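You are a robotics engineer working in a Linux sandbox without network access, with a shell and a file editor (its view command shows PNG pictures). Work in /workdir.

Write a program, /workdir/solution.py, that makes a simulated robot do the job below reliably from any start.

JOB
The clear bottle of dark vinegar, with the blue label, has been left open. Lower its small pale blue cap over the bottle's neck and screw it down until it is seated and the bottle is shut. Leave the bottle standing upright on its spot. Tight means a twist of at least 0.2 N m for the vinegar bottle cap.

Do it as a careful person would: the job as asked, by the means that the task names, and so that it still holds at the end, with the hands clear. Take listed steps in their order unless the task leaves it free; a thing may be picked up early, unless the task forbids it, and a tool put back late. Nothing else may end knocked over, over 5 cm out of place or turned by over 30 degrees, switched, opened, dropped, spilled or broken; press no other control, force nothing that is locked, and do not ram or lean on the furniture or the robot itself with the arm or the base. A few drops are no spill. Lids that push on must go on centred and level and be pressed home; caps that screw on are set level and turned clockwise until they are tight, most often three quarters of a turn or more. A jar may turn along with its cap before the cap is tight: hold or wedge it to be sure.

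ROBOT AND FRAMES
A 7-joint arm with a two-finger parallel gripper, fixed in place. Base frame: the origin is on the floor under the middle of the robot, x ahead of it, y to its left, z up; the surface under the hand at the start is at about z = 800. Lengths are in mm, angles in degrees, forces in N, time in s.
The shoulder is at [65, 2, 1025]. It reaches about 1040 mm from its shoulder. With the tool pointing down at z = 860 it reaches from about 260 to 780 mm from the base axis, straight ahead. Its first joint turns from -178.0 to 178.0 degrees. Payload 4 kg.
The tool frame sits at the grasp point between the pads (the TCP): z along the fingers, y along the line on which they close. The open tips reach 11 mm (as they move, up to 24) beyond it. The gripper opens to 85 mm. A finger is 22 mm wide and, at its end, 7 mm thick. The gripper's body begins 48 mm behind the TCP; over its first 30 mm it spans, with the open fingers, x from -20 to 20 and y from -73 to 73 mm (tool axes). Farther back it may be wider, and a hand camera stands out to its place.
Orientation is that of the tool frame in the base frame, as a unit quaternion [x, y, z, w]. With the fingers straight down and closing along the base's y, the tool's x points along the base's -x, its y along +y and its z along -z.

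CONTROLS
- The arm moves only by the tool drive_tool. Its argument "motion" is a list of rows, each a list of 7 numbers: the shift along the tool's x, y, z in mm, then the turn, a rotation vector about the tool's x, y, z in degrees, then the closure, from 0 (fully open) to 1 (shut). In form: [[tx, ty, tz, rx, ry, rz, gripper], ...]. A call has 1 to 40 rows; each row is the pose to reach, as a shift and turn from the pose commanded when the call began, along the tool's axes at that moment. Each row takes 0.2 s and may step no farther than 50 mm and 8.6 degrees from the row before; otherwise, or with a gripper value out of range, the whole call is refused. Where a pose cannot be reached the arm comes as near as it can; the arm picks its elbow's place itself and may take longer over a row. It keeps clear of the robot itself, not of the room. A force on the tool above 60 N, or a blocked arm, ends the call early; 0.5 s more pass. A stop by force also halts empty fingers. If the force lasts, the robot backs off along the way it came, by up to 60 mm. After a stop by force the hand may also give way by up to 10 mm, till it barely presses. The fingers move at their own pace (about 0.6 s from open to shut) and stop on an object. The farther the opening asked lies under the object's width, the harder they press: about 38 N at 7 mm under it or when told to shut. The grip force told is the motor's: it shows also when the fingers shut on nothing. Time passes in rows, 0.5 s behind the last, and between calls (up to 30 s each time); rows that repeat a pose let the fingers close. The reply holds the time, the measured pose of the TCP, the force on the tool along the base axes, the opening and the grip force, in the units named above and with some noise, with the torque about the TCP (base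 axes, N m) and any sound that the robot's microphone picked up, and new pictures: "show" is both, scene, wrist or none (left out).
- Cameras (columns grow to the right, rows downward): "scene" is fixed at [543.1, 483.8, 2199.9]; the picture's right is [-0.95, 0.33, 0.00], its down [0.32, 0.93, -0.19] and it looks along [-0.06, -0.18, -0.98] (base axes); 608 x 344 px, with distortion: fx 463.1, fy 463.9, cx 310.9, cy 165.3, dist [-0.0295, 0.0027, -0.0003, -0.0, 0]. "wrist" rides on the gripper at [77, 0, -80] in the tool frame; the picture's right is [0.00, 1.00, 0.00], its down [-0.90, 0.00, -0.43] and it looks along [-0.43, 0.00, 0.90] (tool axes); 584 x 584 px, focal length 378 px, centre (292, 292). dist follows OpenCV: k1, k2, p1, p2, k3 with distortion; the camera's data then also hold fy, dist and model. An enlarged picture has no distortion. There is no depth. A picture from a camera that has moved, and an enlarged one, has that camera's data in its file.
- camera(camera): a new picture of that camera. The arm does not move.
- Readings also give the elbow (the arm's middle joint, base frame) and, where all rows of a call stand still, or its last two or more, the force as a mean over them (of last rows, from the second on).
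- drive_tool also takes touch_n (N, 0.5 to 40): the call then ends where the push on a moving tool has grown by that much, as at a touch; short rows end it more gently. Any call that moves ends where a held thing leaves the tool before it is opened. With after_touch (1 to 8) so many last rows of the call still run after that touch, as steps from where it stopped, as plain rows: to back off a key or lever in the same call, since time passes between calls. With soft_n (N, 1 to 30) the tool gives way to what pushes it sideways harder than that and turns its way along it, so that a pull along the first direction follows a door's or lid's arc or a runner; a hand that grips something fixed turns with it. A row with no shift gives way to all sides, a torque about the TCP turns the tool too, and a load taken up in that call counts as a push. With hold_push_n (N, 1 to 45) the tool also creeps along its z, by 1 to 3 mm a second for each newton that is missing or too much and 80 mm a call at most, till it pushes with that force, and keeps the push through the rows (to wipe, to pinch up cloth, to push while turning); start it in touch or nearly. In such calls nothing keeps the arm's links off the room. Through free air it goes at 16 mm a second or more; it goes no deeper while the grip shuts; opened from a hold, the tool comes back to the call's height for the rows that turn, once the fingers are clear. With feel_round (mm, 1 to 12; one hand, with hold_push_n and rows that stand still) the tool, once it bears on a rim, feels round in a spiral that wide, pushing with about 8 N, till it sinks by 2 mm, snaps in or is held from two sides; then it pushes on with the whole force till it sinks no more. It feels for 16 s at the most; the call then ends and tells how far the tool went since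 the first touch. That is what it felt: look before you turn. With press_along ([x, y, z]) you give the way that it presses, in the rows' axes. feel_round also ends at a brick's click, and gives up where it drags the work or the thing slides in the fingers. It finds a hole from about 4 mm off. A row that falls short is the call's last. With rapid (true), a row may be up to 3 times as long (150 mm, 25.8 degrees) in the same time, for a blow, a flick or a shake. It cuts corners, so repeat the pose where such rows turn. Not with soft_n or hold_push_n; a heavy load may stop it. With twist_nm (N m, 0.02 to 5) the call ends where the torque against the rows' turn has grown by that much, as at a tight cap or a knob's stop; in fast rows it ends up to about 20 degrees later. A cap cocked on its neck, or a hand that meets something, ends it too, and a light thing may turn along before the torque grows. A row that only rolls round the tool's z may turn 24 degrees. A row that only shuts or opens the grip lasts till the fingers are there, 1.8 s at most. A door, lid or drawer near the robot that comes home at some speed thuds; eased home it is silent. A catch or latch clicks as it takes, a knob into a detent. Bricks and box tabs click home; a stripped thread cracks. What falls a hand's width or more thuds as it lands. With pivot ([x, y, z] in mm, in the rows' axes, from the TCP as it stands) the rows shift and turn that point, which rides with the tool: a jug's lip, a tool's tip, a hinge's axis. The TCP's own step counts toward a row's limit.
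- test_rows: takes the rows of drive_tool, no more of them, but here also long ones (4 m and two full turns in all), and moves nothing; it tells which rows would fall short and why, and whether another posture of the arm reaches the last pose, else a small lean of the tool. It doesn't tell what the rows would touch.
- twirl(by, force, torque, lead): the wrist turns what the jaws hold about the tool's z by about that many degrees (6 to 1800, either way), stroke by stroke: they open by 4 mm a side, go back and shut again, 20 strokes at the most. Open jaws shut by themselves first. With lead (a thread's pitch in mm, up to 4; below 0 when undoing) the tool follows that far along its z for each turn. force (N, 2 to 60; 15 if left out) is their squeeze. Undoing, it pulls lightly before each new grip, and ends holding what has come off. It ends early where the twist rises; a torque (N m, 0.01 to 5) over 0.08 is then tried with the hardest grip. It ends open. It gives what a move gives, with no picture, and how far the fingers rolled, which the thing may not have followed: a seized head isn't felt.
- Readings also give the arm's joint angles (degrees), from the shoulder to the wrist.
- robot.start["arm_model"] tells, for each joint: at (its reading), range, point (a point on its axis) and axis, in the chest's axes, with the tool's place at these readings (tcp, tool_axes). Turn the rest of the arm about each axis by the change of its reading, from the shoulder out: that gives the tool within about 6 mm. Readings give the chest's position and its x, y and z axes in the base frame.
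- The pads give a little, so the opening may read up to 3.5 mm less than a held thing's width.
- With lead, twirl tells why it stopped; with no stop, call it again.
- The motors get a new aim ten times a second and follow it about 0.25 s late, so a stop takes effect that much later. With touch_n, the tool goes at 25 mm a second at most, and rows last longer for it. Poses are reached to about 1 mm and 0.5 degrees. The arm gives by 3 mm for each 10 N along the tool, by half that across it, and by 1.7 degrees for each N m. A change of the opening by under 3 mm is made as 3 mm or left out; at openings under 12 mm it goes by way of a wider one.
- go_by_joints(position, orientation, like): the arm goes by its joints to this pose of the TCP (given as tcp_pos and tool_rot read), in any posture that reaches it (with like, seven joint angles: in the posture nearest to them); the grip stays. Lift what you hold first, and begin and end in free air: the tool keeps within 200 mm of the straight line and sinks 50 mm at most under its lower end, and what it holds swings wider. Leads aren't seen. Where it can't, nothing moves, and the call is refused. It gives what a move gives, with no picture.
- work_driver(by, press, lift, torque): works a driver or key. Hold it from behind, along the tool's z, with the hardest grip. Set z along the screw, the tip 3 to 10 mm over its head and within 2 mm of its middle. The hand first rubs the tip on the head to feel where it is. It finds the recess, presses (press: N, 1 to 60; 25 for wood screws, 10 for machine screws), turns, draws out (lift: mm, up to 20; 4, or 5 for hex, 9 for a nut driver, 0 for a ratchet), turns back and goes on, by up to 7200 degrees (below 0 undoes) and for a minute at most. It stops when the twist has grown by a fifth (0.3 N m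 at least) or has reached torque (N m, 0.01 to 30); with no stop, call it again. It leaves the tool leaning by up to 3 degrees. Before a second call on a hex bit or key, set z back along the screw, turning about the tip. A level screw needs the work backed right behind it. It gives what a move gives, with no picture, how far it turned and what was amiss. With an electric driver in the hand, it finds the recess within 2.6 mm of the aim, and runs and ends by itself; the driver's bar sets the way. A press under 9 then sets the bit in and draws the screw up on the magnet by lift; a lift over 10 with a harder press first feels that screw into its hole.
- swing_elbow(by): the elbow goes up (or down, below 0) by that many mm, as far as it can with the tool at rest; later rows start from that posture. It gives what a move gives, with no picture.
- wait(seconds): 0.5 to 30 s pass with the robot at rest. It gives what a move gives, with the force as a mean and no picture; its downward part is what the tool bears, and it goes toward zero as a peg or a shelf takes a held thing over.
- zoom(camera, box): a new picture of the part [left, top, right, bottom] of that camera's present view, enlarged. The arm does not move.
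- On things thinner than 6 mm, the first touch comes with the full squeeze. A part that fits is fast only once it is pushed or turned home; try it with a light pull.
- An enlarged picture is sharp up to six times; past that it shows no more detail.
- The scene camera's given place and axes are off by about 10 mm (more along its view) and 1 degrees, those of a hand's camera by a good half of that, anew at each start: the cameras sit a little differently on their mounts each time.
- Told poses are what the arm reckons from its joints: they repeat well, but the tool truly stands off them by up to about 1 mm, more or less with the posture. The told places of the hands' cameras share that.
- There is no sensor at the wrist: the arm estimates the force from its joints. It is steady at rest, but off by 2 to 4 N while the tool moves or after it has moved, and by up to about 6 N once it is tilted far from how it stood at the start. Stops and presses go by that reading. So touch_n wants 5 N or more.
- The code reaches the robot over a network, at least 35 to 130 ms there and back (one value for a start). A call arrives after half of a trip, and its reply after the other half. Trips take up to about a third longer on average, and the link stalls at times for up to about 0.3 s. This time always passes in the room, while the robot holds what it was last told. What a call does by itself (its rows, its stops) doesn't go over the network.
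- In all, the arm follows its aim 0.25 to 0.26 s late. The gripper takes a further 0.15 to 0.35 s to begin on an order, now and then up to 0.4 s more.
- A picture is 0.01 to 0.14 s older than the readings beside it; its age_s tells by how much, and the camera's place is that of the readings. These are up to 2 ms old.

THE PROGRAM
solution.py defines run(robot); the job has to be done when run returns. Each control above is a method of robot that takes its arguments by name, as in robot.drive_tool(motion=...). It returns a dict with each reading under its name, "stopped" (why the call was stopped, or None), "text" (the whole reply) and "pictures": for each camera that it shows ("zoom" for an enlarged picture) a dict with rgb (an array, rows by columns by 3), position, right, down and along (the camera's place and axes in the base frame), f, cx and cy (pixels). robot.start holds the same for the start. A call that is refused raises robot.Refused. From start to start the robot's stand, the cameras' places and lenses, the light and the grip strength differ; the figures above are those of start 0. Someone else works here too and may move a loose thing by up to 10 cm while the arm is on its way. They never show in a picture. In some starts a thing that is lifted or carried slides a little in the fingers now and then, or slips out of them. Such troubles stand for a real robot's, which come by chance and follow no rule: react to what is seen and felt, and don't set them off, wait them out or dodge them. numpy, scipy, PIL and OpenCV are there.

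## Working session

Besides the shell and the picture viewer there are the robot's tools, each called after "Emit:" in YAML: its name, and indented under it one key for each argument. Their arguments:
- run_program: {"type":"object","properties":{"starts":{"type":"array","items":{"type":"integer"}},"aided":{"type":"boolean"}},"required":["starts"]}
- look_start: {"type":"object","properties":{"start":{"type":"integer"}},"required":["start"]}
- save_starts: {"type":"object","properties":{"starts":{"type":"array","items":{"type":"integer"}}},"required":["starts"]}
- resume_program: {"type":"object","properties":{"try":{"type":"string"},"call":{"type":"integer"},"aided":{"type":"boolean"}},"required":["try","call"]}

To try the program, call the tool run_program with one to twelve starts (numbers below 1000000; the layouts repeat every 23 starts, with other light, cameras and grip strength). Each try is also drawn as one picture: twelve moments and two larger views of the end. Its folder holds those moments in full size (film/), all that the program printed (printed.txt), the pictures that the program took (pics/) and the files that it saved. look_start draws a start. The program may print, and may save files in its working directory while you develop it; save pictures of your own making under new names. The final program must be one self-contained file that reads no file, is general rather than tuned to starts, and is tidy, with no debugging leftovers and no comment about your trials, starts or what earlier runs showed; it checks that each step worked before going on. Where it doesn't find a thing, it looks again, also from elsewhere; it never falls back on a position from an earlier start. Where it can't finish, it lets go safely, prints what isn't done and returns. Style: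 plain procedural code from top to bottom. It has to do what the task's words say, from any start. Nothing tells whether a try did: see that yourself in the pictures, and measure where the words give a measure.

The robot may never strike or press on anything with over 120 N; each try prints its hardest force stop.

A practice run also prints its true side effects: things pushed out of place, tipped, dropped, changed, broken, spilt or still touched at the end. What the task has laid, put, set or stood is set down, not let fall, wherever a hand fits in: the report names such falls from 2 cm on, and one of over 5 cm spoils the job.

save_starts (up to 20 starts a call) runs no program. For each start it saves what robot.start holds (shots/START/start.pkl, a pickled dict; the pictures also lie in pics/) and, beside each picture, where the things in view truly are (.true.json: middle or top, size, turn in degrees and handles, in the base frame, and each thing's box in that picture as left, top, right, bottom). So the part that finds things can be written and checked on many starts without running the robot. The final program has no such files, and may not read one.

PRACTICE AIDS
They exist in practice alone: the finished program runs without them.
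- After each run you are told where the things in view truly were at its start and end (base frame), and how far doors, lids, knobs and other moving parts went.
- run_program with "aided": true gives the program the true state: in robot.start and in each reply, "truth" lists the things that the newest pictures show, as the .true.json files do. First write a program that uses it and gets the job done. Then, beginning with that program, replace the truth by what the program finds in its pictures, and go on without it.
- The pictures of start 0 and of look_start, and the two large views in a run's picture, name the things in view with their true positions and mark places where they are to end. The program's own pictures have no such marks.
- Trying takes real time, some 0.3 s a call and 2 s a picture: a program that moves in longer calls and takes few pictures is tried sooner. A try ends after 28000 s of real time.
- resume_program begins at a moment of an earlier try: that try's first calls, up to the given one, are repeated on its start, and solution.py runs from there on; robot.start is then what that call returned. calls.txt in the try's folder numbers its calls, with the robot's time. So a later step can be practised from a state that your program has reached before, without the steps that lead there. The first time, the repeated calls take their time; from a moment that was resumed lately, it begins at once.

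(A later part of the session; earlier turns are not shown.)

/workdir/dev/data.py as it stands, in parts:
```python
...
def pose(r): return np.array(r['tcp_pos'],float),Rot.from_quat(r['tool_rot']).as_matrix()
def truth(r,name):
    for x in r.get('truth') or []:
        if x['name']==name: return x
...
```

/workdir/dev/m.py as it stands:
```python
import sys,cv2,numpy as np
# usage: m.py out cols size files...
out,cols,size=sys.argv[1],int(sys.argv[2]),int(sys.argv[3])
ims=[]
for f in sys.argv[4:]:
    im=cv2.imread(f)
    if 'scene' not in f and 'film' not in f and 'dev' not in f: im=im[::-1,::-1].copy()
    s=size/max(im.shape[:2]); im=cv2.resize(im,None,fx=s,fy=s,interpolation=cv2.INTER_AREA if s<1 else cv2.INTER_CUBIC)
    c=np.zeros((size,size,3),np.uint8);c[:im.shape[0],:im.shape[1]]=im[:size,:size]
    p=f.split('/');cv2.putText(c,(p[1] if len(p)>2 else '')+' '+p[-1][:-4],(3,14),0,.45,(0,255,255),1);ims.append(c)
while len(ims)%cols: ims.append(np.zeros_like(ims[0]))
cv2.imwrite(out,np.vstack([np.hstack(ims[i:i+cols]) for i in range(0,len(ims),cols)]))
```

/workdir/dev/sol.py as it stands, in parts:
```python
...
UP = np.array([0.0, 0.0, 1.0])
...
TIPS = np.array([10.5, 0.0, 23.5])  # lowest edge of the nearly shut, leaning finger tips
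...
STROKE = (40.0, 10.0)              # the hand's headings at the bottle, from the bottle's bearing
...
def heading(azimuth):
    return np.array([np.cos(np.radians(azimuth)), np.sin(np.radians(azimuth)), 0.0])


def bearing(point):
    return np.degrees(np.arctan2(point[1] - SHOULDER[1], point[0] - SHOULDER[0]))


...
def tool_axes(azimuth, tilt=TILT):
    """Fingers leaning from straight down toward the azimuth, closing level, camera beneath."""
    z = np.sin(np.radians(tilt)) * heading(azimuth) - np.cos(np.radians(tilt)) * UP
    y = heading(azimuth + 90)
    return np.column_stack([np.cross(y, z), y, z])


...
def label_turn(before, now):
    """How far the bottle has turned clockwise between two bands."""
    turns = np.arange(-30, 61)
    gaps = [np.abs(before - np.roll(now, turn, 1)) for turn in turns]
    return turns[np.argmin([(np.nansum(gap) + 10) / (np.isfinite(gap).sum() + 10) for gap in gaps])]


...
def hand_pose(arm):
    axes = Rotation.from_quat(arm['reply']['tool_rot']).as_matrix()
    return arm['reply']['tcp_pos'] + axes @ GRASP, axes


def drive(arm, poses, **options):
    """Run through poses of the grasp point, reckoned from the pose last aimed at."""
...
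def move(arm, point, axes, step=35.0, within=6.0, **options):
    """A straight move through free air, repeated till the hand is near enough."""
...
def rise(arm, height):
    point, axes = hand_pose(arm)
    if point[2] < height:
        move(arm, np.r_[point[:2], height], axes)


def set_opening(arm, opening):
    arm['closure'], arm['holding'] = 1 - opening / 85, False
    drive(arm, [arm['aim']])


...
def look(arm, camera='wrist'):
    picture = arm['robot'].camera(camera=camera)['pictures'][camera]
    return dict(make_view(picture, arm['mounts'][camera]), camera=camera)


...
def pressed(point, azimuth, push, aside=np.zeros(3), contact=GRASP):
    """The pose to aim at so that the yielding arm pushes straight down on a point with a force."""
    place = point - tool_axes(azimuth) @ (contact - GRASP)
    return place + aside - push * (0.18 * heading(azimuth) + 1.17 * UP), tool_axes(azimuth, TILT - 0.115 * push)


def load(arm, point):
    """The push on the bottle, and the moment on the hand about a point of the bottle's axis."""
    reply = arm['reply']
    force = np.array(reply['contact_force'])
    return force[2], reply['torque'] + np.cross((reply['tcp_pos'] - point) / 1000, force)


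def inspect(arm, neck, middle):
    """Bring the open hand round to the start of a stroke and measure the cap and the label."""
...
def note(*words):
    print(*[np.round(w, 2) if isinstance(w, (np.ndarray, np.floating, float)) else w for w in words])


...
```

```bash
cd /workdir; cut -c1-190 runs/015_start1/notes.txt; cat runs/015_start1/printed.txt; tail -4 runs/015_start1/calls.txt
```

```text
3 mount [ 7.38 -1.51  8.32  0.47  0.44 -0.19] 0.64 0.91 c[382 212 831 y-45 t0] b[558 619 899 y-31 t0]
4 neck [558.2  618.28 998.6 ] 0.6 0.97 c[382 212 831 y-45 t0] b[558 619 899 y-31 t0]
7 cap [371.4  192.51 847.37] [0.01 0.02 1.  ] 0.69 0.79 c[382 212 831 y-45 t0] b[558 619 899 y-31 t0]
11 cap [381.77 212.56 832.02] [-0. -0.  1.] 0.71 0.99 c[382 212 831 y-45 t0] b[558 619 899 y-31 t0]
14 cap [381.32 212.01 831.38] [-0. -0.  1.] 0.76 0.99 c[382 212 831 y-45 t0] b[558 619 899 y-31 t0]
16 cap [381.25 212.01 831.93] [ 0.   -0.02  1.  ] 0.75 0.92 c[382 212 831 y-45 t0] b[558 619 899 y-31 t0]
22 neck [557.62 618.66 998.28] 0.77 0.98 c[517 496 1083 y-76 t1] b[558 619 899 y-31 t0]
22 cap [ 516.53  496.03 1082.79] [-0.01 -0.03  1.  ] 0.65 0.86 c[517 496 1083 y-76 t1] b[558 619 899 y-31 t0]
22 cap [ 516.92  496.73 1082.04] [0.01 0.01 1.  ] 0.59 0.82 c[517 496 1083 y-76 t1] b[558 619 899 y-31 t0]
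22 cap [ 518.06  501.27 1081.74] [0.07 0.2  0.98] 0.48 0.62 c[517 496 1083 y-76 t1] b[558 619 899 y-31 t0]
25 cap [ 558.09  618.29 1031.75] [ 0. -0.  1.] 0.63 0.84 c[558 619 1031 y-62 t1] b[558 619 899 y-31 t0]
25 cap [ 558.35  619.02 1031.01] [0.01 0.04 1.  ] 0.62 0.82 c[558 619 1031 y-62 t1] b[558 619 899 y-31 t0]
25 cap [ 558.68  620.09 1030.43] [0.05 0.19 0.98] 0.52 0.54 c[558 619 1031 y-62 t1] b[558 619 899 y-31 t0]
25 neck [557.35 619.01 998.29] 0.61 0.97 c[558 619 1031 y-62 t1] b[558 619 899 y-31 t0]
28 over [0.09 0.27 3.16] c[558 620 1015 y-61 t1] b[558 619 899 y-31 t0]
29   ! drive_tool stopped in row 15: the force on the tool changed by as much as was asked; the commanded pose now lies on the row's line, as far along as the tool got  c[558 620 993 y-62 t1
29 depth 18.16 c[558 620 993 y-62 t1] b[557 619 899 y-31 t1]
33 cap [556.85 617.5  992.26] [-0.    0.02  1.  ] 0.54 0.88 c[557 617 993 y-61 t0] b[557 617 899 y-31 t0]
36 stroke 0 10.3 [-0.69  0.58  0.11] [ 0.31 -0.15  0.02] c[557 617 992 y-91 t0] b[557 617 899 y-31 t0]
40 cap [556.88 617.36 992.11] [-0.    0.01  1.  ] 0.52 0.89 c[557 617 992 y-91 t0] b[557 617 899 y-31 t0]
40 after [-0.47 -1.66 -6.18] 0 c[557 617 992 y-91 t0] b[557 617 899 y-31 t0]
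43 stroke 1 10.1 [-0.35  0.66  0.24] [ 0.09 -0.17 -0.2 ] c[557 617 992 y-120 t0] b[557 617 899 y-31 t0]
47 cap [556.8  617.23 991.96] [-0.   -0.02  1.  ] 0.54 0.91 c[557 618 992 y-120 t0] b[557 618 899 y-31 t0]
47 after [-0.55 -1.79 -6.33] 0 c[557 618 992 y-120 t0] b[557 618 899 y-31 t0]
50 stroke 2 10.4 [0.11 0.03 0.11] [-0.09 -0.26 -0.25] c[557 618 992 y-150 t0] b[557 618 899 y-31 t0]
54 cap [556.83 617.25 991.77] [-0.   -0.02  1.  ] 0.56 0.9 c[557 618 992 y-150 t0] b[557 618 899 y-31 t0]
54 after [-0.52 -1.76 -6.52] 0 c[557 618 992 y-150 t0] b[557 618 899 y-31 t0]
60 stroke 3 13.3 [-0.47  0.17 -0.03] [ 0.32 -0.29  0.65] c[557 617 991 y180 t0] b[557 617 899 y-31 t0]
64 cap [556.81 616.93 991.48] [-0.   -0.02  1.  ] 0.58 0.91 c[557 618 991 y180 t0] b[557 618 899 y-31 t0]
64 after [-0.54 -2.08 -6.81] 0 c[557 618 991 y180 t0] b[557 618 899 y-31 t0]
67 stroke 4 11.0 [-0.46  0.22  0.06] [-0.04  0.18  0.55] c[557 617 991 y150 t0] b[557 618 899 y-31 t0]
71 cap [556.65 616.92 990.96] [-0.   -0.02  1.  ] 0.53 0.93 c[557 618 991 y150 t0] b[557 618 899 y-31 t0]
71 after [-0.7  -2.1  -7.33] 0 c[557 618 991 y150 t0] b[557 618 899 y-31 t0]
74 stroke 5 11.2 [-0.7   0.24  0.05] [ 0.09 -0.04 -0.03] c[557 617 991 y121 t0] b[557 617 899 y-31 t0]
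78 cap [556.9  617.19 990.95] [-0.   -0.02  1.  ] 0.55 0.91 c[557 618 991 y120 t0] b[557 618 899 y-31 t0]
78 after [-0.45 -1.82 -7.34] 1 c[557 618 991 y120 t0] b[557 618 899 y-31 t0]
82 stroke 6 11.3 [-0.04  0.53  0.18] [-0.14 -0.44 -0.23] c[557 617 990 y91 t0] b[557 617 899 y-31 t0]
86 cap [556.9  617.17 990.42] [-0.   -0.02  1.  ] 0.55 0.89 c[557 617 990 y91 t0] b[557 617 899 y-31 t0]
86 after [-0.46 -1.84 -7.87] 0 c[557 617 990 y91 t0] b[557 617 899 y-31 t0]
92 stroke 7 10.9 [0.11 0.25 0.11] [ 0.6  -0.11  0.28] c[558 617 990 y61 t0] b[558 617 899 y-31 t0]
96 cap [557.17 617.54 989.7 ] [-0.    0.01  1.  ] 0.5 0.9 c[557 617 990 y61 t0] b[557 617 899 y-31 t0]
96 after [-0.18 -1.47 -8.59] 0 c[557 617 990 y61 t0] b[557 617 899 y-31 t0]
103 stroke 8 10.8 [0.19 0.69 0.19] [ 0.3  -1.09  0.28] c[558 616 990 y32 t0] b[558 616 899 y-46 t0]
107 cap [557.06 616.59 989.59] [0.   0.01 1.  ] 0.55 0.95 c[557 616 990 y31 t0] b[557 616 899 y-47 t0]
107 after [-0.29 -2.42 -8.7 ] 17 c[557 616 990 y31 t0] b[557 616 899 y-47 t0]
107 STATE [ 7.38 -1.51  8.32  0.47  0.44 -0.19] [557.35 619.01 998.29] [557.06 616.59 989.59] c[557 616 990 y31 t0] b[557 616 899 y-47 t0]
104 161.3 s drive_tool
105 162.5 s drive_tool
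106 164.7 s drive_tool
107 164.8 s camera
```

```bash
cd /workdir; cat > dev/exp.py <<'E'

def run(robot):
    arm = {'robot': robot, 'reply': robot.start, 'closure': 1-47/85, 'holding': False,
           'mounts': {'wrist': np.array([7.38,-1.51,8.32,.47,.44,-.19]), 'scene': np.zeros(6)}}
    neck=np.array([557.35,619.01,998.29]);middle=np.array([557.06,616.59,989.59])
    first, last = bearing(neck) + np.array(STROKE)
    middle,band=inspect(arm,neck,middle)
    for N in (22,35,45,45):
        top=middle+13.5*UP;foot=top-203*UP;az=first-5
        rise(arm,top[2]+26)
        set_opening(arm,20)
        p,a=pressed(top,az,0,contact=TIPS)
        move(arm,p+5*UP,a,within=.6);arm['aim']=p+5*UP,a
        note('free',arm['reply']['opening'],*load(arm,foot))
        for n in (0,5,12,22):
            drive(arm,[pressed(top,az,n,contact=TIPS)]*3);note('press',n,*load(arm,foot),hand_pose(arm)[0]-p,arm['reply']['opening'])
        aside=np.zeros(3)
        for i in range(3):
            m=load(arm,foot)[1];aside[:2]+=np.clip(-1.2*np.array([-m[1],m[0]]),-1,1)
            drive(arm,[pressed(top,az,22,aside,TIPS)]*2);note('centre',aside,*load(arm,foot))
        look(arm)
        poses=[pressed(top,az,n,aside,TIPS) for n in np.linspace(22,N,4)[1:]]
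        poses+=[pressed(top,az-t,N,aside,TIPS) for t in np.arange(0,16.1,2)]
        poses+=[pressed(top,az-16,n,aside,TIPS) for n in [N,*np.linspace(N,18,4)[1:],18]]
        drive(arm,poses);note('turned',N,*load(arm,foot),hand_pose(arm)[0]-p,arm['reply']['opening'])
        drive(arm,[pressed(top,az-16,n,aside*max(n,0)/18,TIPS) for n in (12,6,0,-6,-6)])
        set_opening(arm,47)
        move(arm,hand_pose(arm)[0],tool_axes(first))
        middle,now=inspect(arm,neck,middle);note('after',middle-neck,label_turn(band,now))
E
cat dev/sol.py dev/exp.py dev/wrap.py > solution.py
```

```text
(no output)
```

Emit:
resume_program:
  try: "015_start1"
  call: 106
  aided: true

```text
start 1: the program ran to its end; ended at 267 s after 82 calls; force stops 0; side effects: none; picture: runs/016_start1/film.png
truly, at the start (base frame, mm): vinegar bottle middle [558.0, 619.0, 899.0], turned -31.0 degrees; glass wok lid middle [189.0, 374.0, 839.0], turned -45.0 degrees
truly, at the end (base frame, mm): vinegar bottle middle [557.0, 619.0, 899.0], turned -56.0 degrees; vinegar bottle cap middle [557.0, 619.0, 990.0], turned 10.0 degrees; salt jar lid middle [488.0, 659.0, 896.0], turned to -0.0 degrees (shut 0.0, open 85.0); oil jug lid middle [426.0, 717.0, 962.0], turned to -0.0 degrees (shut 0.0, open 85.0); glass salt jar middle [477.0, 659.0, 845.0], turned -179.0 degrees; large soup bowl middle [589.0, 484.0, 855.0], turned 105.0 degrees; glass oil jug middle [416.0, 713.0, 877.0], turned -160.0 degrees; white china plate middle [591.0, 486.0, 823.0], turned -41.0 degrees; white china plate middle [593.0, 488.0, 817.0], turned 55.0 degrees; steel plate middle [594.0, 489.0, 812.0], turned -45.0 degrees; piece of raw pork middle [444.0, 448.0, 824.0];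 small rice bowl middle [443.0, 445.0, 828.0], turned -65.0 degrees; sugar jar lid middle [361.0, 793.0, 896.0], turned to -0.0 degrees (shut 0.0, open 85.0); glass sugar jar middle [349.0, 790.0, 845.0], turned -167.0 degrees; dish soap pump middle [301.0, 842.0, 1042.0], slid to -0.0 (shut 0.0, open 16.0); leek middle [477.0, 316.0, 829.0], turned -45.0 degrees
truly, parts that move: top drawer slides from 0 (shut) to 475 (open) mm: 0 at the start, 0 to 0 on the way, 0 at the end; kitchen scale tare button slides from 0 (shut) to 2 (open) mm: -0 at the start, -0 to -0 on the way, -0 at the end; salt jar lid turns from 0 (shut) to 85 (open) degrees: -0 at the start, -0 to -0 on the way, -0 at the end; oil jug lid turns from 0 (shut) to 85 (open) degrees: -0 at the start, -0 to -0 on the way, -0 at the end; sugar jar lid turns from 0 (shut) to 85 (open) degrees: -0 at the start, -0 to -0 on the way, -0 at the end; dish soap pump slides from 0 (shut) to 16 (open) mm: -0 at the start, -0 to -0 on the way, -0 at the end
```

```bash
cd /workdir; grep -v ' cap ' runs/016_start1/notes.txt | cut -c1-170; cat runs/016_start1/printed.txt; ls runs/016_start1/pics | grep png | tr '\n' ' '; python3 dev/m.py dev/v.png 3 500 $(ls runs/016_start1/pics/*wrist.png | sed -n '2p;3p;4p;7p;8p;9p')
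```

```text
7 free 20.4 0.0 [-0.54  0.04  0.13] c[557 616 990 y31 t0] b[557 616 899 y-47 t0]
8 press 0 1.0 [-0.7  -0.25 -0.05] [-0.23  0.45  0.62] 20.4 c[557 616 990 y31 t0] b[557 616 899 y-47 t0]
9 press 5 5.4 [-0.79 -0.12 -0.05] [-0.25  0.25  0.33] 20.4 c[557 616 990 y31 t0] b[557 616 899 y-47 t0]
10 press 12 12.4 [-0.91  0.15  0.03] [-0.5   0.15  0.13] 20.4 c[557 616 990 y31 t0] b[557 616 899 y-47 t0]
11 press 22 21.7 [-0.94  0.24 -0.05] [-0.58  0.15 -0.46] 20.8 c[557 616 990 y31 t0] b[557 616 899 y-47 t0]
12 centre [0.29 1.   0.  ] 21.7 [-0.71  0.14 -0.06] c[557 616 990 y31 t0] b[557 616 899 y-47 t0]
13 centre [0.46 1.85 0.  ] 21.1 [-0.27 -0.08  0.01] c[557 616 990 y31 t0] b[557 616 899 y-47 t0]
14 centre [0.37 2.17 0.  ] 21.1 [-0.27 -0.04  0.01] c[557 616 990 y31 t0] b[557 616 899 y-47 t0]
16 turned 22 16.7 [-0.   -0.35  0.01] [-0.94  1.43 -0.05] 20.8 c[557 618 990 y24 t0] b[557 618 899 y-53 t0]
21 after [-1.08 -0.98 -8.34] 6 c[556 618 990 y24 t0] b[556 618 899 y-53 t0]
26 free 20.4 -1.0 [-0.41  0.48  0.01] c[556 618 990 y24 t0] b[556 618 899 y-53 t0]
27 press 0 0.7 [-0.49  0.48  0.14] [ 0.24 -0.51  0.47] 20.4 c[556 618 990 y24 t0] b[556 618 899 y-53 t0]
28 press 5 5.4 [-0.44  0.48  0.18] [ 0.01 -0.6   0.19] 20.4 c[556 618 990 y24 t0] b[556 618 899 y-53 t0]
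29 press 12 12.0 [-0.62  0.51  0.14] [-0.11 -0.71 -0.01] 20.4 c[556 618 990 y24 t0] b[556 618 899 y-53 t0]
30 press 22 20.6 [-0.7   0.32  0.05] [-0.6  -0.85 -0.14] 20.4 c[556 618 990 y24 t0] b[556 618 899 y-53 t0]
31 centre [0.38 0.85 0.  ] 20.8 [-0.58  0.2   0.02] c[556 618 990 y24 t0] b[556 618 899 y-53 t0]
32 centre [0.62 1.54 0.  ] 20.8 [-0.36 -0.16 -0.01] c[557 618 990 y24 t0] b[557 618 899 y-53 t0]
33 centre [0.43 1.97 0.  ] 20.9 [-0.03 -0.13  0.03] c[557 618 990 y24 t0] b[556 618 899 y-53 t0]
35 turned 35 17.5 [-0.53 -0.13 -0.08] [-0.18  0.1  -0.35] 20.8 c[557 619 990 y16 t0] b[557 619 899 y-54 t0]
40 after [-0.97 -0.14 -8.53] 8 c[557 619 990 y16 t0] b[557 619 899 y-54 t0]
47 free 20.4 -1.8 [-0.69  0.03 -0.11] c[557 619 990 y16 t0] b[557 619 899 y-54 t0]
48 press 0 -0.6 [-0.54 -0.02  0.11] [-0.3  -0.64  0.75] 20.4 c[557 619 990 y16 t0] b[557 619 899 y-54 t0]
49 press 5 4.6 [-0.7   0.06  0.11] [-0.38 -0.77  0.43] 20.4 c[557 619 990 y16 t0] b[557 619 899 y-54 t0]
50 press 12 11.7 [-0.87  0.17  0.15] [-0.46 -0.8   0.21] 20.4 c[557 619 990 y16 t0] b[557 619 899 y-54 t0]
51 press 22 20.5 [-0.96  0.22  0.06] [-0.61 -1.16 -0.14] 20.4 c[557 618 990 y16 t0] b[557 618 899 y-54 t0]
52 centre [0.26 1.   0.  ] 21.1 [-0.68  0.19  0.08] c[557 619 990 y16 t0] b[557 619 899 y-54 t0]
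53 centre [0.49 1.82 0.  ] 21.2 [-0.43  0.02  0.08] c[557 619 990 y16 t0] b[557 619 899 y-54 t0]
54 centre [0.51 2.33 0.  ] 21.4 [-0.43  0.06  0.09] c[557 619 990 y16 t0] b[557 619 899 y-54 t0]
56 turned 45 15.6 [ 0.03 -0.1   0.17] [-0.94 -0.1  -0.25] 20.4 c[557 619 990 y12 t0] b[557 619 899 y-55 t0]
61 after [-0.96 -0.34 -8.18] 9 c[557 619 990 y12 t0] b[557 619 899 y-55 t0]
68 free 19.9 -0.7 [-0.17 -0.07  0.01] c[557 619 990 y12 t0] b[557 619 899 y-55 t0]
69 press 0 0.9 [-0.23 -0.04 -0.02] [0.21 0.34 0.31] 19.9 c[557 619 990 y12 t0] b[557 619 899 y-55 t0]
70 press 5 5.2 [-0.62  0.13  0.02] [0.17 0.24 0.11] 19.9 c[557 619 990 y12 t0] b[557 619 899 y-55 t0]
71 press 12 11.5 [-0.63 -0.   -0.06] [ 0.18  0.21 -0.11] 19.9 c[557 619 990 y12 t0] b[557 619 899 y-55 t0]
72 press 22 20.9 [-0.8   0.14 -0.04] [ 0.01  0.1  -0.22] 20.4 c[557 619 990 y12 t0] b[557 619 899 y-55 t0]
73 centre [0.17 0.96 0.  ] 20.7 [-0.43  0.01 -0.02] c[557 619 990 y12 t0] b[557 619 899 y-55 t0]
74 centre [0.18 1.47 0.  ] 21.0 [-0.14 -0.14 -0.  ] c[557 619 990 y12 t0] b[557 619 899 y-55 t0]
75 centre [0.01 1.65 0.  ] 21.0 [-0.05 -0.18 -0.02] c[557 619 990 y12 t0] b[557 619 899 y-55 t0]
77 turned 45 16.9 [-0.38  0.18  0.13] [-0.08  0.7  -0.56] 20.4 c[557 619 990 y9 t0] b[557 619 899 y-56 t0]
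82 after [-0.58 -0.34 -8.26] 10 c[557 619 990 y10 t0] b[557 619 899 y-56 t0]
134_wrist.png 148_wrist.png 155_wrist.png 169_wrist.png 176_wrist.png 192_wrist.png 199_wrist.png 215_wrist.png 222_wrist.png 
```

View /workdir/dev/v.png

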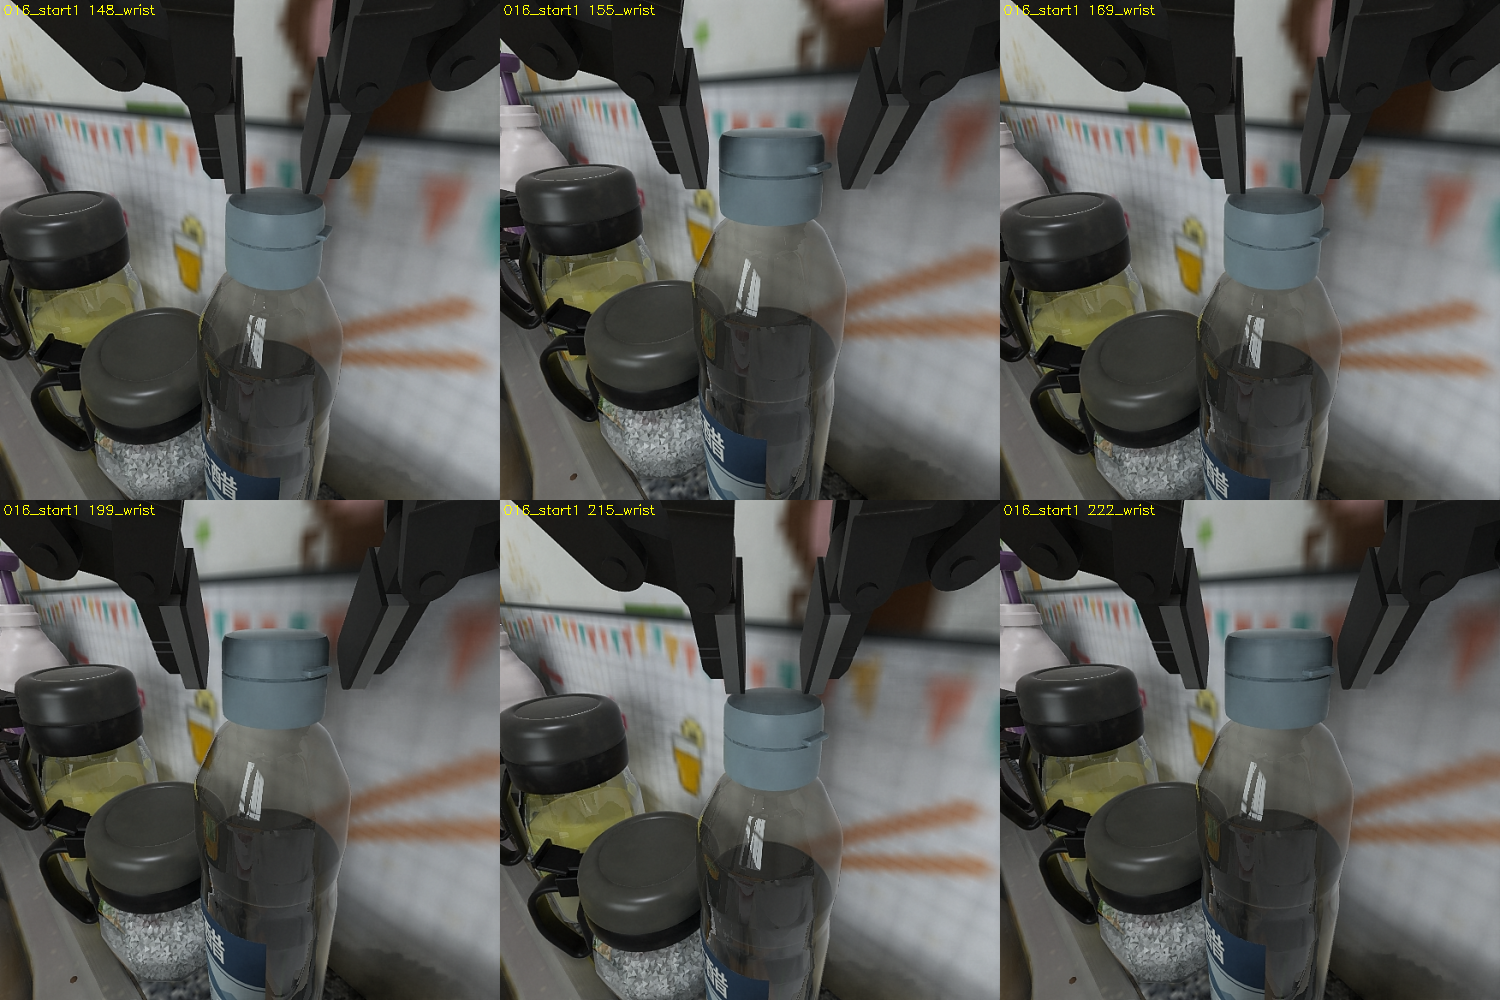

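```bash
cd /workdir; cat > dev/exp.py <<'E'

def run(robot):
    arm = {'robot': robot, 'reply': robot.start, 'closure': 1-47/85, 'holding': False,
           'mounts': {'wrist': np.array([7.38,-1.51,8.32,.47,.44,-.19]), 'scene': np.zeros(6)}}
    neck=np.array([557.35,619.01,998.29]);middle=np.array([557.06,616.59,989.59])
    first, last = bearing(neck) + np.array(STROKE)
    middle,band=inspect(arm,neck,middle)
    for mode in ('a','a','a','end','twist'):
        N=47
        top=middle+13.5*UP;foot=top-203*UP;az=first
        rise(arm,top[2]+26)
        set_opening(arm,26)
        p,a=pressed(top,last,0,contact=TIPS)
        move(arm,p+6*UP,a,within=.8);arm['aim']=p+6*UP,a
        base=[]
        for t in np.linspace(last,first,9)[1:]:
            drive(arm,[pressed(top+6*UP,t,0,contact=TIPS)]);base.append(load(arm,foot)[1])
        m0=np.mean(base,0);note('free',arm['reply']['opening'],m0,np.std(base,0))
        p,a=pressed(top,az,0,contact=TIPS)
        move(arm,p+4*UP,a,within=.5);arm['aim']=p+4*UP,a
        drive(arm,[pressed(top,az,n,contact=TIPS) for n in (0,5,12,18,24,24,24)]);note('press',*load(arm,foot),hand_pose(arm)[0]-p,arm['reply']['opening'])
        aside=np.zeros(3)
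        for i in range(3):
            m=load(arm,foot)[1]-m0;aside[:2]+=np.clip(-1.5*np.array([-m[1],m[0]]),-1,1)
            drive(arm,[pressed(top,az,24,aside,TIPS)]*2)
        note('centre',aside,*load(arm,foot))
        poses=[pressed(top,az,n,aside,TIPS) for n in np.linspace(24,N,4)[1:]]
        poses+=[pressed(top,az-t,N,aside,TIPS) for t in np.arange(0,18.1,2)]
        if mode=='a':
            poses+=[pressed(top,az-18,n,aside,TIPS) for n in [N,*np.linspace(N,25,4)[1:],25]]
            drive(arm,poses);note('turned',N,*load(arm,foot),hand_pose(arm)[0]-p,arm['reply']['opening'])
            out=[]
            for t in np.linspace(az-18,last,9)[1:]:
                drive(arm,[pressed(top,t,25,aside,TIPS)]);f,m=load(arm,foot);out.append([f,*(m-m0)])
            note('slip',np.mean(out,0),np.std(out,0))
            drive(arm,[pressed(top,last,n,aside*max(n,0)/18,TIPS) for n in (18,12,6,0,-6,-6)])
        else:
            drive(arm,poses,**({'twist_nm':.28} if mode=='twist' else {}));note(mode,*load(arm,foot),hand_pose(arm)[0]-p,arm['reply']['text'][:400])
            for i in range(3):
                arm['aim']=hand_pose(arm);drive(arm,[(arm['aim'][0]+max(load(arm,foot)[0]*1.17,6)*k/4*UP,arm['aim'][1]) for k in (1,2,3,4,4)]);note('ease',*load(arm,foot),hand_pose(arm)[0]-p)
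                if load(arm,foot)[0]<3:break
        set_opening(arm,47)
        move(arm,hand_pose(arm)[0],tool_axes(first))
        middle,now=inspect(arm,neck,middle);note('after',middle-neck,label_turn(band,now))
E
cat dev/sol.py dev/exp.py dev/wrap.py > solution.py
```

```text
(no output)
```

Emit:
resume_program:
  try: "015_start1"
  call: 106
  aided: true

```text
start 1: the program ran to its end; ended at 350 s after 152 calls; force stops 0; side effects: none; picture: runs/017_start1/film.png
truly, at the start (base frame, mm): vinegar bottle middle [558.0, 619.0, 899.0], turned -31.0 degrees; glass wok lid middle [189.0, 374.0, 839.0], turned -45.0 degrees
truly, at the end (base frame, mm): vinegar bottle middle [571.0, 620.0, 899.0], turned -91.0 degrees; vinegar bottle cap middle [571.0, 620.0, 990.0], turned -23.0 degrees; salt jar lid middle [489.0, 659.0, 896.0], turned to -0.0 degrees (shut 0.0, open 85.0); oil jug lid middle [426.0, 717.0, 962.0], turned to -0.0 degrees (shut 0.0, open 85.0); glass salt jar middle [477.0, 659.0, 845.0], turned -179.0 degrees; large soup bowl middle [589.0, 484.0, 855.0], turned 105.0 degrees; glass oil jug middle [416.0, 713.0, 877.0], turned -160.0 degrees; white china plate middle [591.0, 486.0, 823.0], turned -41.0 degrees; steel plate middle [594.0, 489.0, 812.0], turned -45.0 degrees; piece of raw pork middle [444.0, 448.0, 824.0]; small rice bowl middle [443.0, 445.0, 828.0], turned -65.0 degrees; sugar jar lid middle [361.0, 793.0, 896.0], turned to -0.0 degrees (shut 0.0, open 85.0); glass sugar jar middle [349.0, 790.0, 845.0], turned -167.0 degrees; dish soap pump middle [301.0, 842.0, 1042.0], slid to -0.0 (shut 0.0, open 16.0); leek middle [477.0, 316.0, 829.0], turned -45.0 degrees; dip dish middle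 [771.0, 325.0, 815.0], turned -45.0 degrees
truly, parts that move: salt jar lid turns from 0 (shut) to 85 (open) degrees: -0 at the start, -0 to -0 on the way, -0 at the end; oil jug lid turns from 0 (shut) to 85 (open) degrees: -0 at the start, -0 to -0 on the way, -0 at the end; sugar jar lid turns from 0 (shut) to 85 (open) degrees: -0 at the start, -0 to -0 on the way, -0 at the end; dish soap pump slides from 0 (shut) to 16 (open) mm: -0 at the start, -0 to -0 on the way, -0 at the end
```

```bash
cd /workdir; grep -v ' cap ' runs/017_start1/notes.txt | cut -c1-230; cat runs/017_start1/printed.txt
```

```text
13 free 26.5 [-0.42  0.09 -0.03] [0.21 0.16 0.12] c[557 616 990 y31 t0] b[557 616 899 y-47 t0]
19 press 24.2 [-0.66  0.2   0.13] [-0.88  0.69 -0.44] 27.3 c[557 616 990 y31 t0] b[557 616 899 y-47 t0]
22 centre [0.34 1.18 0.  ] 24.4 [-0.16 -0.17  0.17] c[557 616 990 y31 t0] b[557 616 899 y-47 t0]
23 turned 47 22.9 [-0.69 -0.16 -0.07] [-0.76  1.71 -0.87] 28.8 c[559 618 990 y21 t0] b[559 618 899 y-53 t0]
31 slip [22.61 -0.43  0.07  0.1 ] [0.59 0.17 0.21 0.06] c[562 617 990 y11 t0] b[562 617 899 y-62 t0]
36 after [ 4.68 -1.73 -8.76] 17 c[562 617 990 y10 t0] b[562 617 899 y-63 t0]
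47 free 25.6 [-0.35  0.26 -0.02] [0.29 0.18 0.08] c[562 617 990 y10 t0] b[562 617 899 y-63 t0]
53 press 22.6 [-0.53  0.62  0.15] [-0.67  0.18  0.03] 26.9 c[562 617 990 y10 t0] b[562 617 899 y-63 t0]
56 centre [1.34 0.96 0.  ] 23.1 [-0.05  0.13  0.16] c[562 617 990 y10 t0] b[562 617 899 y-63 t0]
57 turned 47 21.0 [-0.94  0.17 -0.03] [ 0.23  1.43 -0.47] 28.8 c[564 619 990 y1 t0] b[564 619 899 y-70 t0]
65 slip [21.81 -0.63  0.04  0.15] [0.32 0.16 0.11 0.05] c[567 618 990 y-8 t0] b[567 618 899 y-79 t0]
70 after [ 9.81 -1.16 -8.34] 34 c[567 618 990 y-8 t0] b[567 618 899 y-79 t0]
81 free 26.5 [-0.44  0.41  0.05] [0.11 0.19 0.12] c[567 618 990 y-8 t0] b[567 618 899 y-79 t0]
83 press 22.2 [-1.    0.44  0.04] [-0.46 -0.29 -0.68] 27.9 c[567 618 990 y-8 t0] b[567 618 899 y-79 t0]
86 centre [-0.72  1.24  0.  ] 21.7 [-0.45  0.25  0.13] c[567 618 990 y-8 t0] b[567 618 899 y-79 t0]
87 turned 47 21.7 [-0.72  0.29  0.03] [-0.05  0.75 -1.39] 30.4 c[569 619 990 y-15 t0] b[569 620 899 y-85 t0]
95 slip [22.01 -0.02 -0.14  0.09] [0.59 0.19 0.06 0.08] c[570 619 990 y-18 t0] b[570 619 899 y-88 t0]
96   ! drive_tool stopped in row 6: the held thing left the tool; the commanded pose is now the measured one  c[570 619 990 y-18 t0] b[570 619 899 y-89 t0]
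100 after [12.3  -0.38 -8.17] 44 c[570 619 990 y-18 t0] b[570 619 899 y-89 t0]
111 free 26.0 [-0.32 -0.05 -0.04] [0.22 0.09 0.06] c[570 619 990 y-18 t0] b[570 619 899 y-89 t0]
117 press 22.7 [-0.99  0.11  0.02] [-0.55 -1.08 -0.46] 26.9 c[570 618 990 y-18 t0] b[570 619 899 y-88 t0]
120 centre [0.54 2.2  0.  ] 22.7 [-0.43 -0.06  0.1 ] c[570 619 990 y-18 t0] b[570 619 899 y-88 t0]
121   ! drive_tool stopped in row 13: the arm was blocked; the commanded pose is now the measured one  c[571 620 990 y-23 t0] b[571 620 899 y-91 t0]
121 end 0.5 [0.23 0.23 0.09] [ 0.39  0.05 -0.14] clock: 314.1
tcp_pos: [567.7, 612.2, 1028.4]
tool_rot: [-0.565, 0.756, 0.191, 0.271]
contact_force: [0.4, 0.1, 0.5]
torque: [0.26, 0.14, 0.09]
opening: 26.9
gripper_force: 0.4
joint angles: [46.8, 47.0, 8.2, 50.8, -31.1, 51.0, -136.5]
elbow: [275.0, 221.0, 1311.1]
joints allow a turn about the tool's z of: [40.0, -350.0]
chest position: [-0.0, 0.1, 1024.7]
chest axes: [[1.0, 0.0, 0.0], [0.0, 1.0,  c[571 620 990 y-23 t0] b[571 620 899 y-91 t0]
122 ease -2.2 [-0.27  0.04 -0.  ] [-0.34  0.83  3.64] c[571 620 990 y-23 t0] b[571 620 899 y-91 t0]
126 after [12.92  0.29 -8.48] 47 c[571 620 990 y-23 t0] b[571 620 899 y-91 t0]
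137 free 26.5 [-0.27  0.18 -0.03] [0.18 0.21 0.08] c[571 620 990 y-23 t0] b[571 620 899 y-91 t0]
143 press 20.9 [-1.    0.45  0.  ] [-0.15 -0.46 -0.26] 27.3 c[571 619 990 y-23 t0] b[571 620 899 y-91 t0]
146 centre [0.44 2.25 0.  ] 21.6 [-0.24 -0.01 -0.01] c[571 620 990 y-23 t0] b[571 620 899 y-91 t0]
147   ! drive_tool stopped in row 4: the torque grew by the amount asked; the commanded pose is now the measured one  c[571 620 990 y-23 t0] b[571 620 899 y-91 t0]
147 twist 1.9 [-0.15 -0.12 -0.  ] [-1.58  1.3   0.73] clock: 344.9
tcp_pos: [568.6, 613.8, 1029.0]
tool_rot: [0.677, -0.658, -0.227, -0.238]
contact_force: [-1.6, 0.8, 1.9]
torque: [0.04, 0.24, 0.01]
opening: 18.9
gripper_force: 0.4
joint angles: [39.9, 55.1, 1.1, 33.8, -31.9, 67.5, -121.7]
elbow: [328.1, 216.9, 1266.0]
joints allow a turn about the tool's z of: [50.0, -310.0]
chest position: [-0.1, 0.1, 1024.7]
chest axes: [[1.0, 0.0, 0.0001], [0.0, c[571 620 990 y-23 t0] b[571 620 899 y-91 t0]
148 ease -1.5 [-0.56  0.02 -0.01] [0.12 1.02 3.77] c[571 620 990 y-23 t0] b[571 620 899 y-91 t0]
152 after [13.07  0.26 -8.37] 47 c[571 620 990 y-23 t0] b[571 620 899 y-91 t0]
```

```bash
cd /workdir; cat > dev/an3.py <<'E'
from data import *;from sol import *
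np.set_printoptions(suppress=True,linewidth=200,precision=2)
for run in sys.argv[1:]:
    L=pickle.load(open(f'runs/{run}/log.pkl','rb'))
    for i,(n,kw,r) in enumerate(L):
        if 'tcp_pos' not in r or r['contact_force'][2]<9:continue
        p,R=pose(r);az=np.degrees(np.arctan2(R[1,2],R[0,2]));c=truth(r,'vinegar bottle cap');b=truth(r,'vinegar bottle')
        F=np.array(r['contact_force']);tip=p+R@TIPS;T=r['torque']+np.cross((p-tip)/1000,F);h=heading(az);y=heading(az+90)
        print(i+1,'az%.1f tilt%.2f roll%.2f'%(az,np.degrees(np.arccos(-R[2,2])),np.degrees(R[2,1])),'tip',np.round(tip,1),'F h%.1f y%.1f z%.1f'%(F@h,F@y,F[2]),'T h%.2f y%.2f z%.2f'%(T@h,T@y,T[2]),r['joint angles'][2],r['joint angles'][4])
E
python3 dev/an3.py 016_start1 | head -28;python3 dev/an3.py 017_start1 | head -26; python3 dev/an3.py 015_start1
```

```text
10 az85.3 tilt39.90 roll-0.64 tip [ 556.7  615.9 1003.6] F h3.6 y0.3 z12.4 T h0.13 y0.19 z0.03 3.1 -35.2
11 az85.1 tilt39.24 roll-0.87 tip [ 556.6  615.7 1003.1] F h4.4 y0.5 z21.7 T h0.25 y0.07 z-0.04 3.6 -34.6
12 az85.1 tilt39.21 roll-0.84 tip [ 556.6  616.1 1003.1] F h3.2 y0.8 z21.7 T h0.23 y0.07 z-0.06 3.7 -34.6
13 az85.2 tilt38.98 roll-0.78 tip [ 556.8  615.9 1003.3] F h1.1 y1.4 z21.1 T h0.18 y0.04 z0.01 3.8 -34.4
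14 az85.2 tilt38.98 roll-0.78 tip [ 556.7  615.9 1003.3] F h1.2 y1.3 z21.1 T h0.20 y0.03 z0.01 3.8 -34.4
16 az70.1 tilt39.31 roll-0.25 tip [ 555.9  617.  1003.5] F h-0.4 y2.0 z16.7 T h0.05 y-0.02 z0.01 10.9 -33.0
29 az85.5 tilt39.90 roll-0.75 tip [ 556.4  617.3 1003.4] F h3.3 y-0.5 z12.0 T h0.35 y-0.01 z0.14 2.9 -35.1
30 az85.4 tilt39.65 roll-0.86 tip [ 555.9  617.1 1003.3] F h4.1 y0.1 z20.6 T h0.28 y-0.12 z0.05 3.2 -34.8
31 az85.4 tilt39.65 roll-0.86 tip [ 555.9  617.5 1003.3] F h3.4 y0.5 z20.8 T h0.24 y-0.10 z0.03 3.3 -34.7
32 az85.5 tilt39.57 roll-0.79 tip [ 556.1  617.4 1003.3] F h2.1 y2.0 z20.8 T h0.21 y-0.09 z-0.00 3.3 -34.7
33 az85.5 tilt39.42 roll-0.79 tip [ 556.5  617.7 1003.4] F h0.6 y1.7 z20.9 T h0.21 y-0.11 z0.03 3.4 -34.6
35 az69.8 tilt39.58 roll-0.49 tip [ 556.   618.  1003.1] F h1.5 y2.3 z17.5 T h0.15 y0.15 z-0.08 10.8 -33.0
50 az86.5 tilt40.16 roll-0.06 tip [ 555.9  618.1 1003.5] F h3.5 y0.1 z11.7 T h0.14 y0.16 z0.15 2.6 -35.4
51 az86.2 tilt39.78 roll-0.46 tip [ 555.9  617.6 1003.1] F h4.2 y0.1 z20.5 T h0.16 y0.10 z0.06 2.9 -35.0
52 az86.2 tilt39.63 roll-0.46 tip [ 556.   617.9 1003.1] F h2.7 y0.3 z21.1 T h0.19 y0.13 z0.08 3.0 -34.9
53 az86.1 tilt39.60 roll-0.43 tip [ 556.   618.1 1003.1] F h1.3 y0.9 z21.2 T h0.16 y0.14 z0.08 3.1 -34.8
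54 az86.1 tilt39.60 roll-0.43 tip [ 556.   618.1 1003.1] F h1.3 y0.8 z21.4 T h0.19 y0.14 z0.09 3.1 -34.8
56 az70.3 tilt39.70 roll-0.14 tip [ 555.3  618.7 1003. ] F h-0.5 y1.9 z15.6 T h0.28 y0.02 z0.17 10.5 -33.3
71 az85.5 tilt39.65 roll-0.31 tip [ 556.6  618.8 1003.5] F h2.9 y0.8 z11.5 T h0.12 y0.03 z-0.06 3.3 -34.7
72 az85.2 tilt39.59 roll-0.60 tip [ 556.5  618.6 1003.4] F h4.2 y0.8 z20.9 T h0.23 y-0.03 z-0.04 3.3 -34.7
73 az85.3 tilt39.48 roll-0.55 tip [ 556.7  618.8 1003.3] F h2.5 y1.2 z20.7 T h0.23 y-0.08 z-0.02 3.4 -34.6
74 az85.1 tilt39.41 roll-0.57 tip [ 556.8  619.  1003.3] F h0.9 y1.8 z21.0 T h0.22 y-0.03 z-0.00 3.5 -34.5
75 az85.1 tilt39.41 roll-0.57 tip [ 556.8  619.  1003.3] F h0.6 y1.9 z21.0 T h0.20 y-0.09 z-0.02 3.5 -34.5
77 az69.6 tilt39.26 roll-0.44 tip [ 556.2  619.2 1003.1] F h1.2 y0.5 z16.9 T h0.12 y0.18 z0.13 11.0 -32.7
19 az90.0 tilt39.36 roll-0.92 tip [ 556.4  616.3 1003.1] F h3.1 y0.8 z24.2 T h0.35 y0.04 z0.13 1.8 -34.6
20 az90.0 tilt39.36 roll-0.92 tip [ 556.3  616.3 1003.1] F h3.1 y1.0 z24.5 T h0.34 y0.06 z0.14 1.8 -34.6
21 az90.0 tilt39.36 roll-0.92 tip [ 556.3  616.3 1003. ] F h3.2 y1.0 z24.4 T h0.32 y0.08 z0.14 1.8 -34.6
22 az90.2 tilt39.25 roll-0.87 tip [ 556.4  616.4 1003. ] F h0.6 y2.7 z24.4 T h0.36 y0.06 z0.17 1.9 -34.5
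23 az72.5 tilt39.86 roll-0.41 tip [ 556.1  617.4 1002.6] F h2.7 y2.8 z22.9 T h0.18 y0.10 z-0.07 9.0 -33.8
24 az71.1 tilt39.61 roll-0.55 tip [ 555.9  617.6 1002.5] F h2.5 y1.8 z23.3 T h0.05 y0.11 z0.01 9.8 -33.4
25 az69.8 tilt39.68 roll-0.61 tip [ 556.   617.6 1002.5] F h3.5 y2.1 z23.2 T h0.11 y0.31 z0.04 10.5 -33.2
26 az68.5 tilt39.85 roll-0.47 tip [ 556.4  617.7 1002.6] F h4.4 y1.9 z21.5 T h0.03 y0.30 z0.05 11.4 -33.0
27 az66.5 tilt39.50 roll-0.57 tip [ 556.9  617.5 1002.6] F h2.9 y2.6 z21.9 T h0.02 y0.07 z0.00 12.8 -32.4
28 az65.2 tilt39.78 roll-0.59 tip [ 557.   617.3 1002.6] F h4.2 y0.9 z22.5 T h0.22 y0.18 z0.13 13.6 -32.2
29 az63.9 tilt39.77 roll-0.50 tip [ 557.5  617.5 1002.5] F h3.3 y1.0 z22.9 T h0.04 y0.13 z0.16 14.5 -32.0
30 az62.1 tilt39.93 roll-0.55 tip [ 557.9  617.2 1002.6] F h3.5 y0.4 z22.7 T h0.05 y0.11 z0.15 15.8 -31.6
31 az60.8 tilt39.99 roll-0.50 tip [ 558.2  617.  1002.4] F h3.8 y0.6 z22.9 T h0.04 y0.18 z0.03 16.8 -31.2
53 az90.4 tilt39.33 roll-0.85 tip [ 561.6  617.3 1003.1] F h2.8 y-0.9 z22.6 T h0.43 y-0.04 z0.16 1.9 -34.5
54 az90.4 tilt39.33 roll-0.85 tip [ 561.6  617.3 1003. ] F h2.9 y-0.6 z22.6 T h0.37 y-0.02 z0.13 1.9 -34.5
55 az90.4 tilt39.33 roll-0.85 tip [ 561.5  617.3 1003. ] F h2.9 y-0.7 z22.6 T h0.40 y-0.01 z0.16 1.9 -34.5
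56 az90.5 tilt39.25 roll-0.77 tip [ 561.7  617.4 1003. ] F h0.3 y1.2 z23.1 T h0.36 y-0.01 z0.16 2.0 -34.5
57 az72.8 tilt39.32 roll-0.42 tip [ 562.1  618.5 1002.6] F h4.7 y1.7 z21.0 T h0.22 y0.01 z-0.03 9.2 -33.3
58 az71.0 tilt39.20 roll-0.75 tip [ 561.9  618.7 1002.6] F h4.2 y1.6 z21.2 T h0.30 y0.05 z0.21 10.0 -32.9
59 az69.9 tilt39.59 roll-0.55 tip [ 562.2  619.  1002.6] F h3.6 y1.2 z21.7 T h0.12 y0.04 z0.09 10.5 -32.9
60 az68.0 tilt39.64 roll-0.71 tip [ 562.7  618.9 1002.6] F h4.3 y0.8 z21.5 T h0.18 y0.12 z0.16 11.6 -32.6
61 az67.0 tilt39.65 roll-0.55 tip [ 563.   618.6 1002.6] F h5.1 y1.1 z21.8 T h0.03 y0.13 z0.11 12.2 -32.5
62 az65.3 tilt39.76 roll-0.62 tip [ 563.3  618.5 1002.6] F h4.6 y1.1 z21.9 T h-0.05 y0.20 z0.06 13.4 -32.1
63 az63.9 tilt39.43 roll-0.63 tip [ 563.4  618.3 1002.6] F h4.7 y0.5 z22.1 T h-0.14 y0.22 z0.07 14.5 -31.6
64 az62.4 tilt39.68 roll-0.70 tip [ 563.8  618.3 1002.6] F h4.9 y0.2 z22.1 T h-0.05 y0.33 z0.17 15.4 -31.3
65 az60.7 tilt39.64 roll-0.59 tip [ 563.8  617.8 1002.7] F h4.1 y0.0 z22.2 T h-0.04 y0.17 z0.19 16.8 -30.9
36 az61.6 tilt39.81 roll0.20 tip [556.8 616.8 983.7] F h3.5 y0.5 z10.3 T h0.28 y0.25 z0.11 17.3 -34.2
43 az61.6 tilt40.02 roll-0.02 tip [556.7 616.6 983.4] F h2.7 y-0.8 z10.1 T h0.27 y0.12 z0.24 16.9 -34.2
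50 az61.2 tilt40.05 roll-0.12 tip [556.4 616.4 983.2] F h-0.2 y0.4 z10.4 T h0.15 y-0.05 z0.11 17.0 -34.0
60 az61.0 tilt40.08 roll-0.26 tip [556.9 616.4 983.9] F h2.1 y0.8 z13.3 T h0.07 y0.10 z-0.03 16.9 -33.7
67 az61.7 tilt40.14 roll0.25 tip [556.4 616.6 983.5] F h2.2 y1.0 z11.0 T h0.17 y0.11 z0.06 16.3 -34.0
74 az61.1 tilt40.16 roll-0.14 tip [556.5 616.3 982.4] F h3.5 y1.3 z11.2 T h0.10 y0.08 z0.05 16.5 -33.8
82 az60.9 tilt40.09 roll-0.18 tip [556.5 616.2 982.2] F h1.7 y-0.3 z11.3 T h0.39 y-0.02 z0.18 16.7 -33.5
92 az61.3 tilt39.95 roll-0.06 tip [557.2 616.5 982.1] F h1.1 y-0.2 z10.9 T h0.24 y-0.19 z0.11 16.4 -33.4
103 az61.5 tilt39.84 roll-0.04 tip [557.1 615.8 981.4] F h1.1 y-1.2 z10.8 T h0.48 y-0.06 z0.19 16.1 -33.4
```

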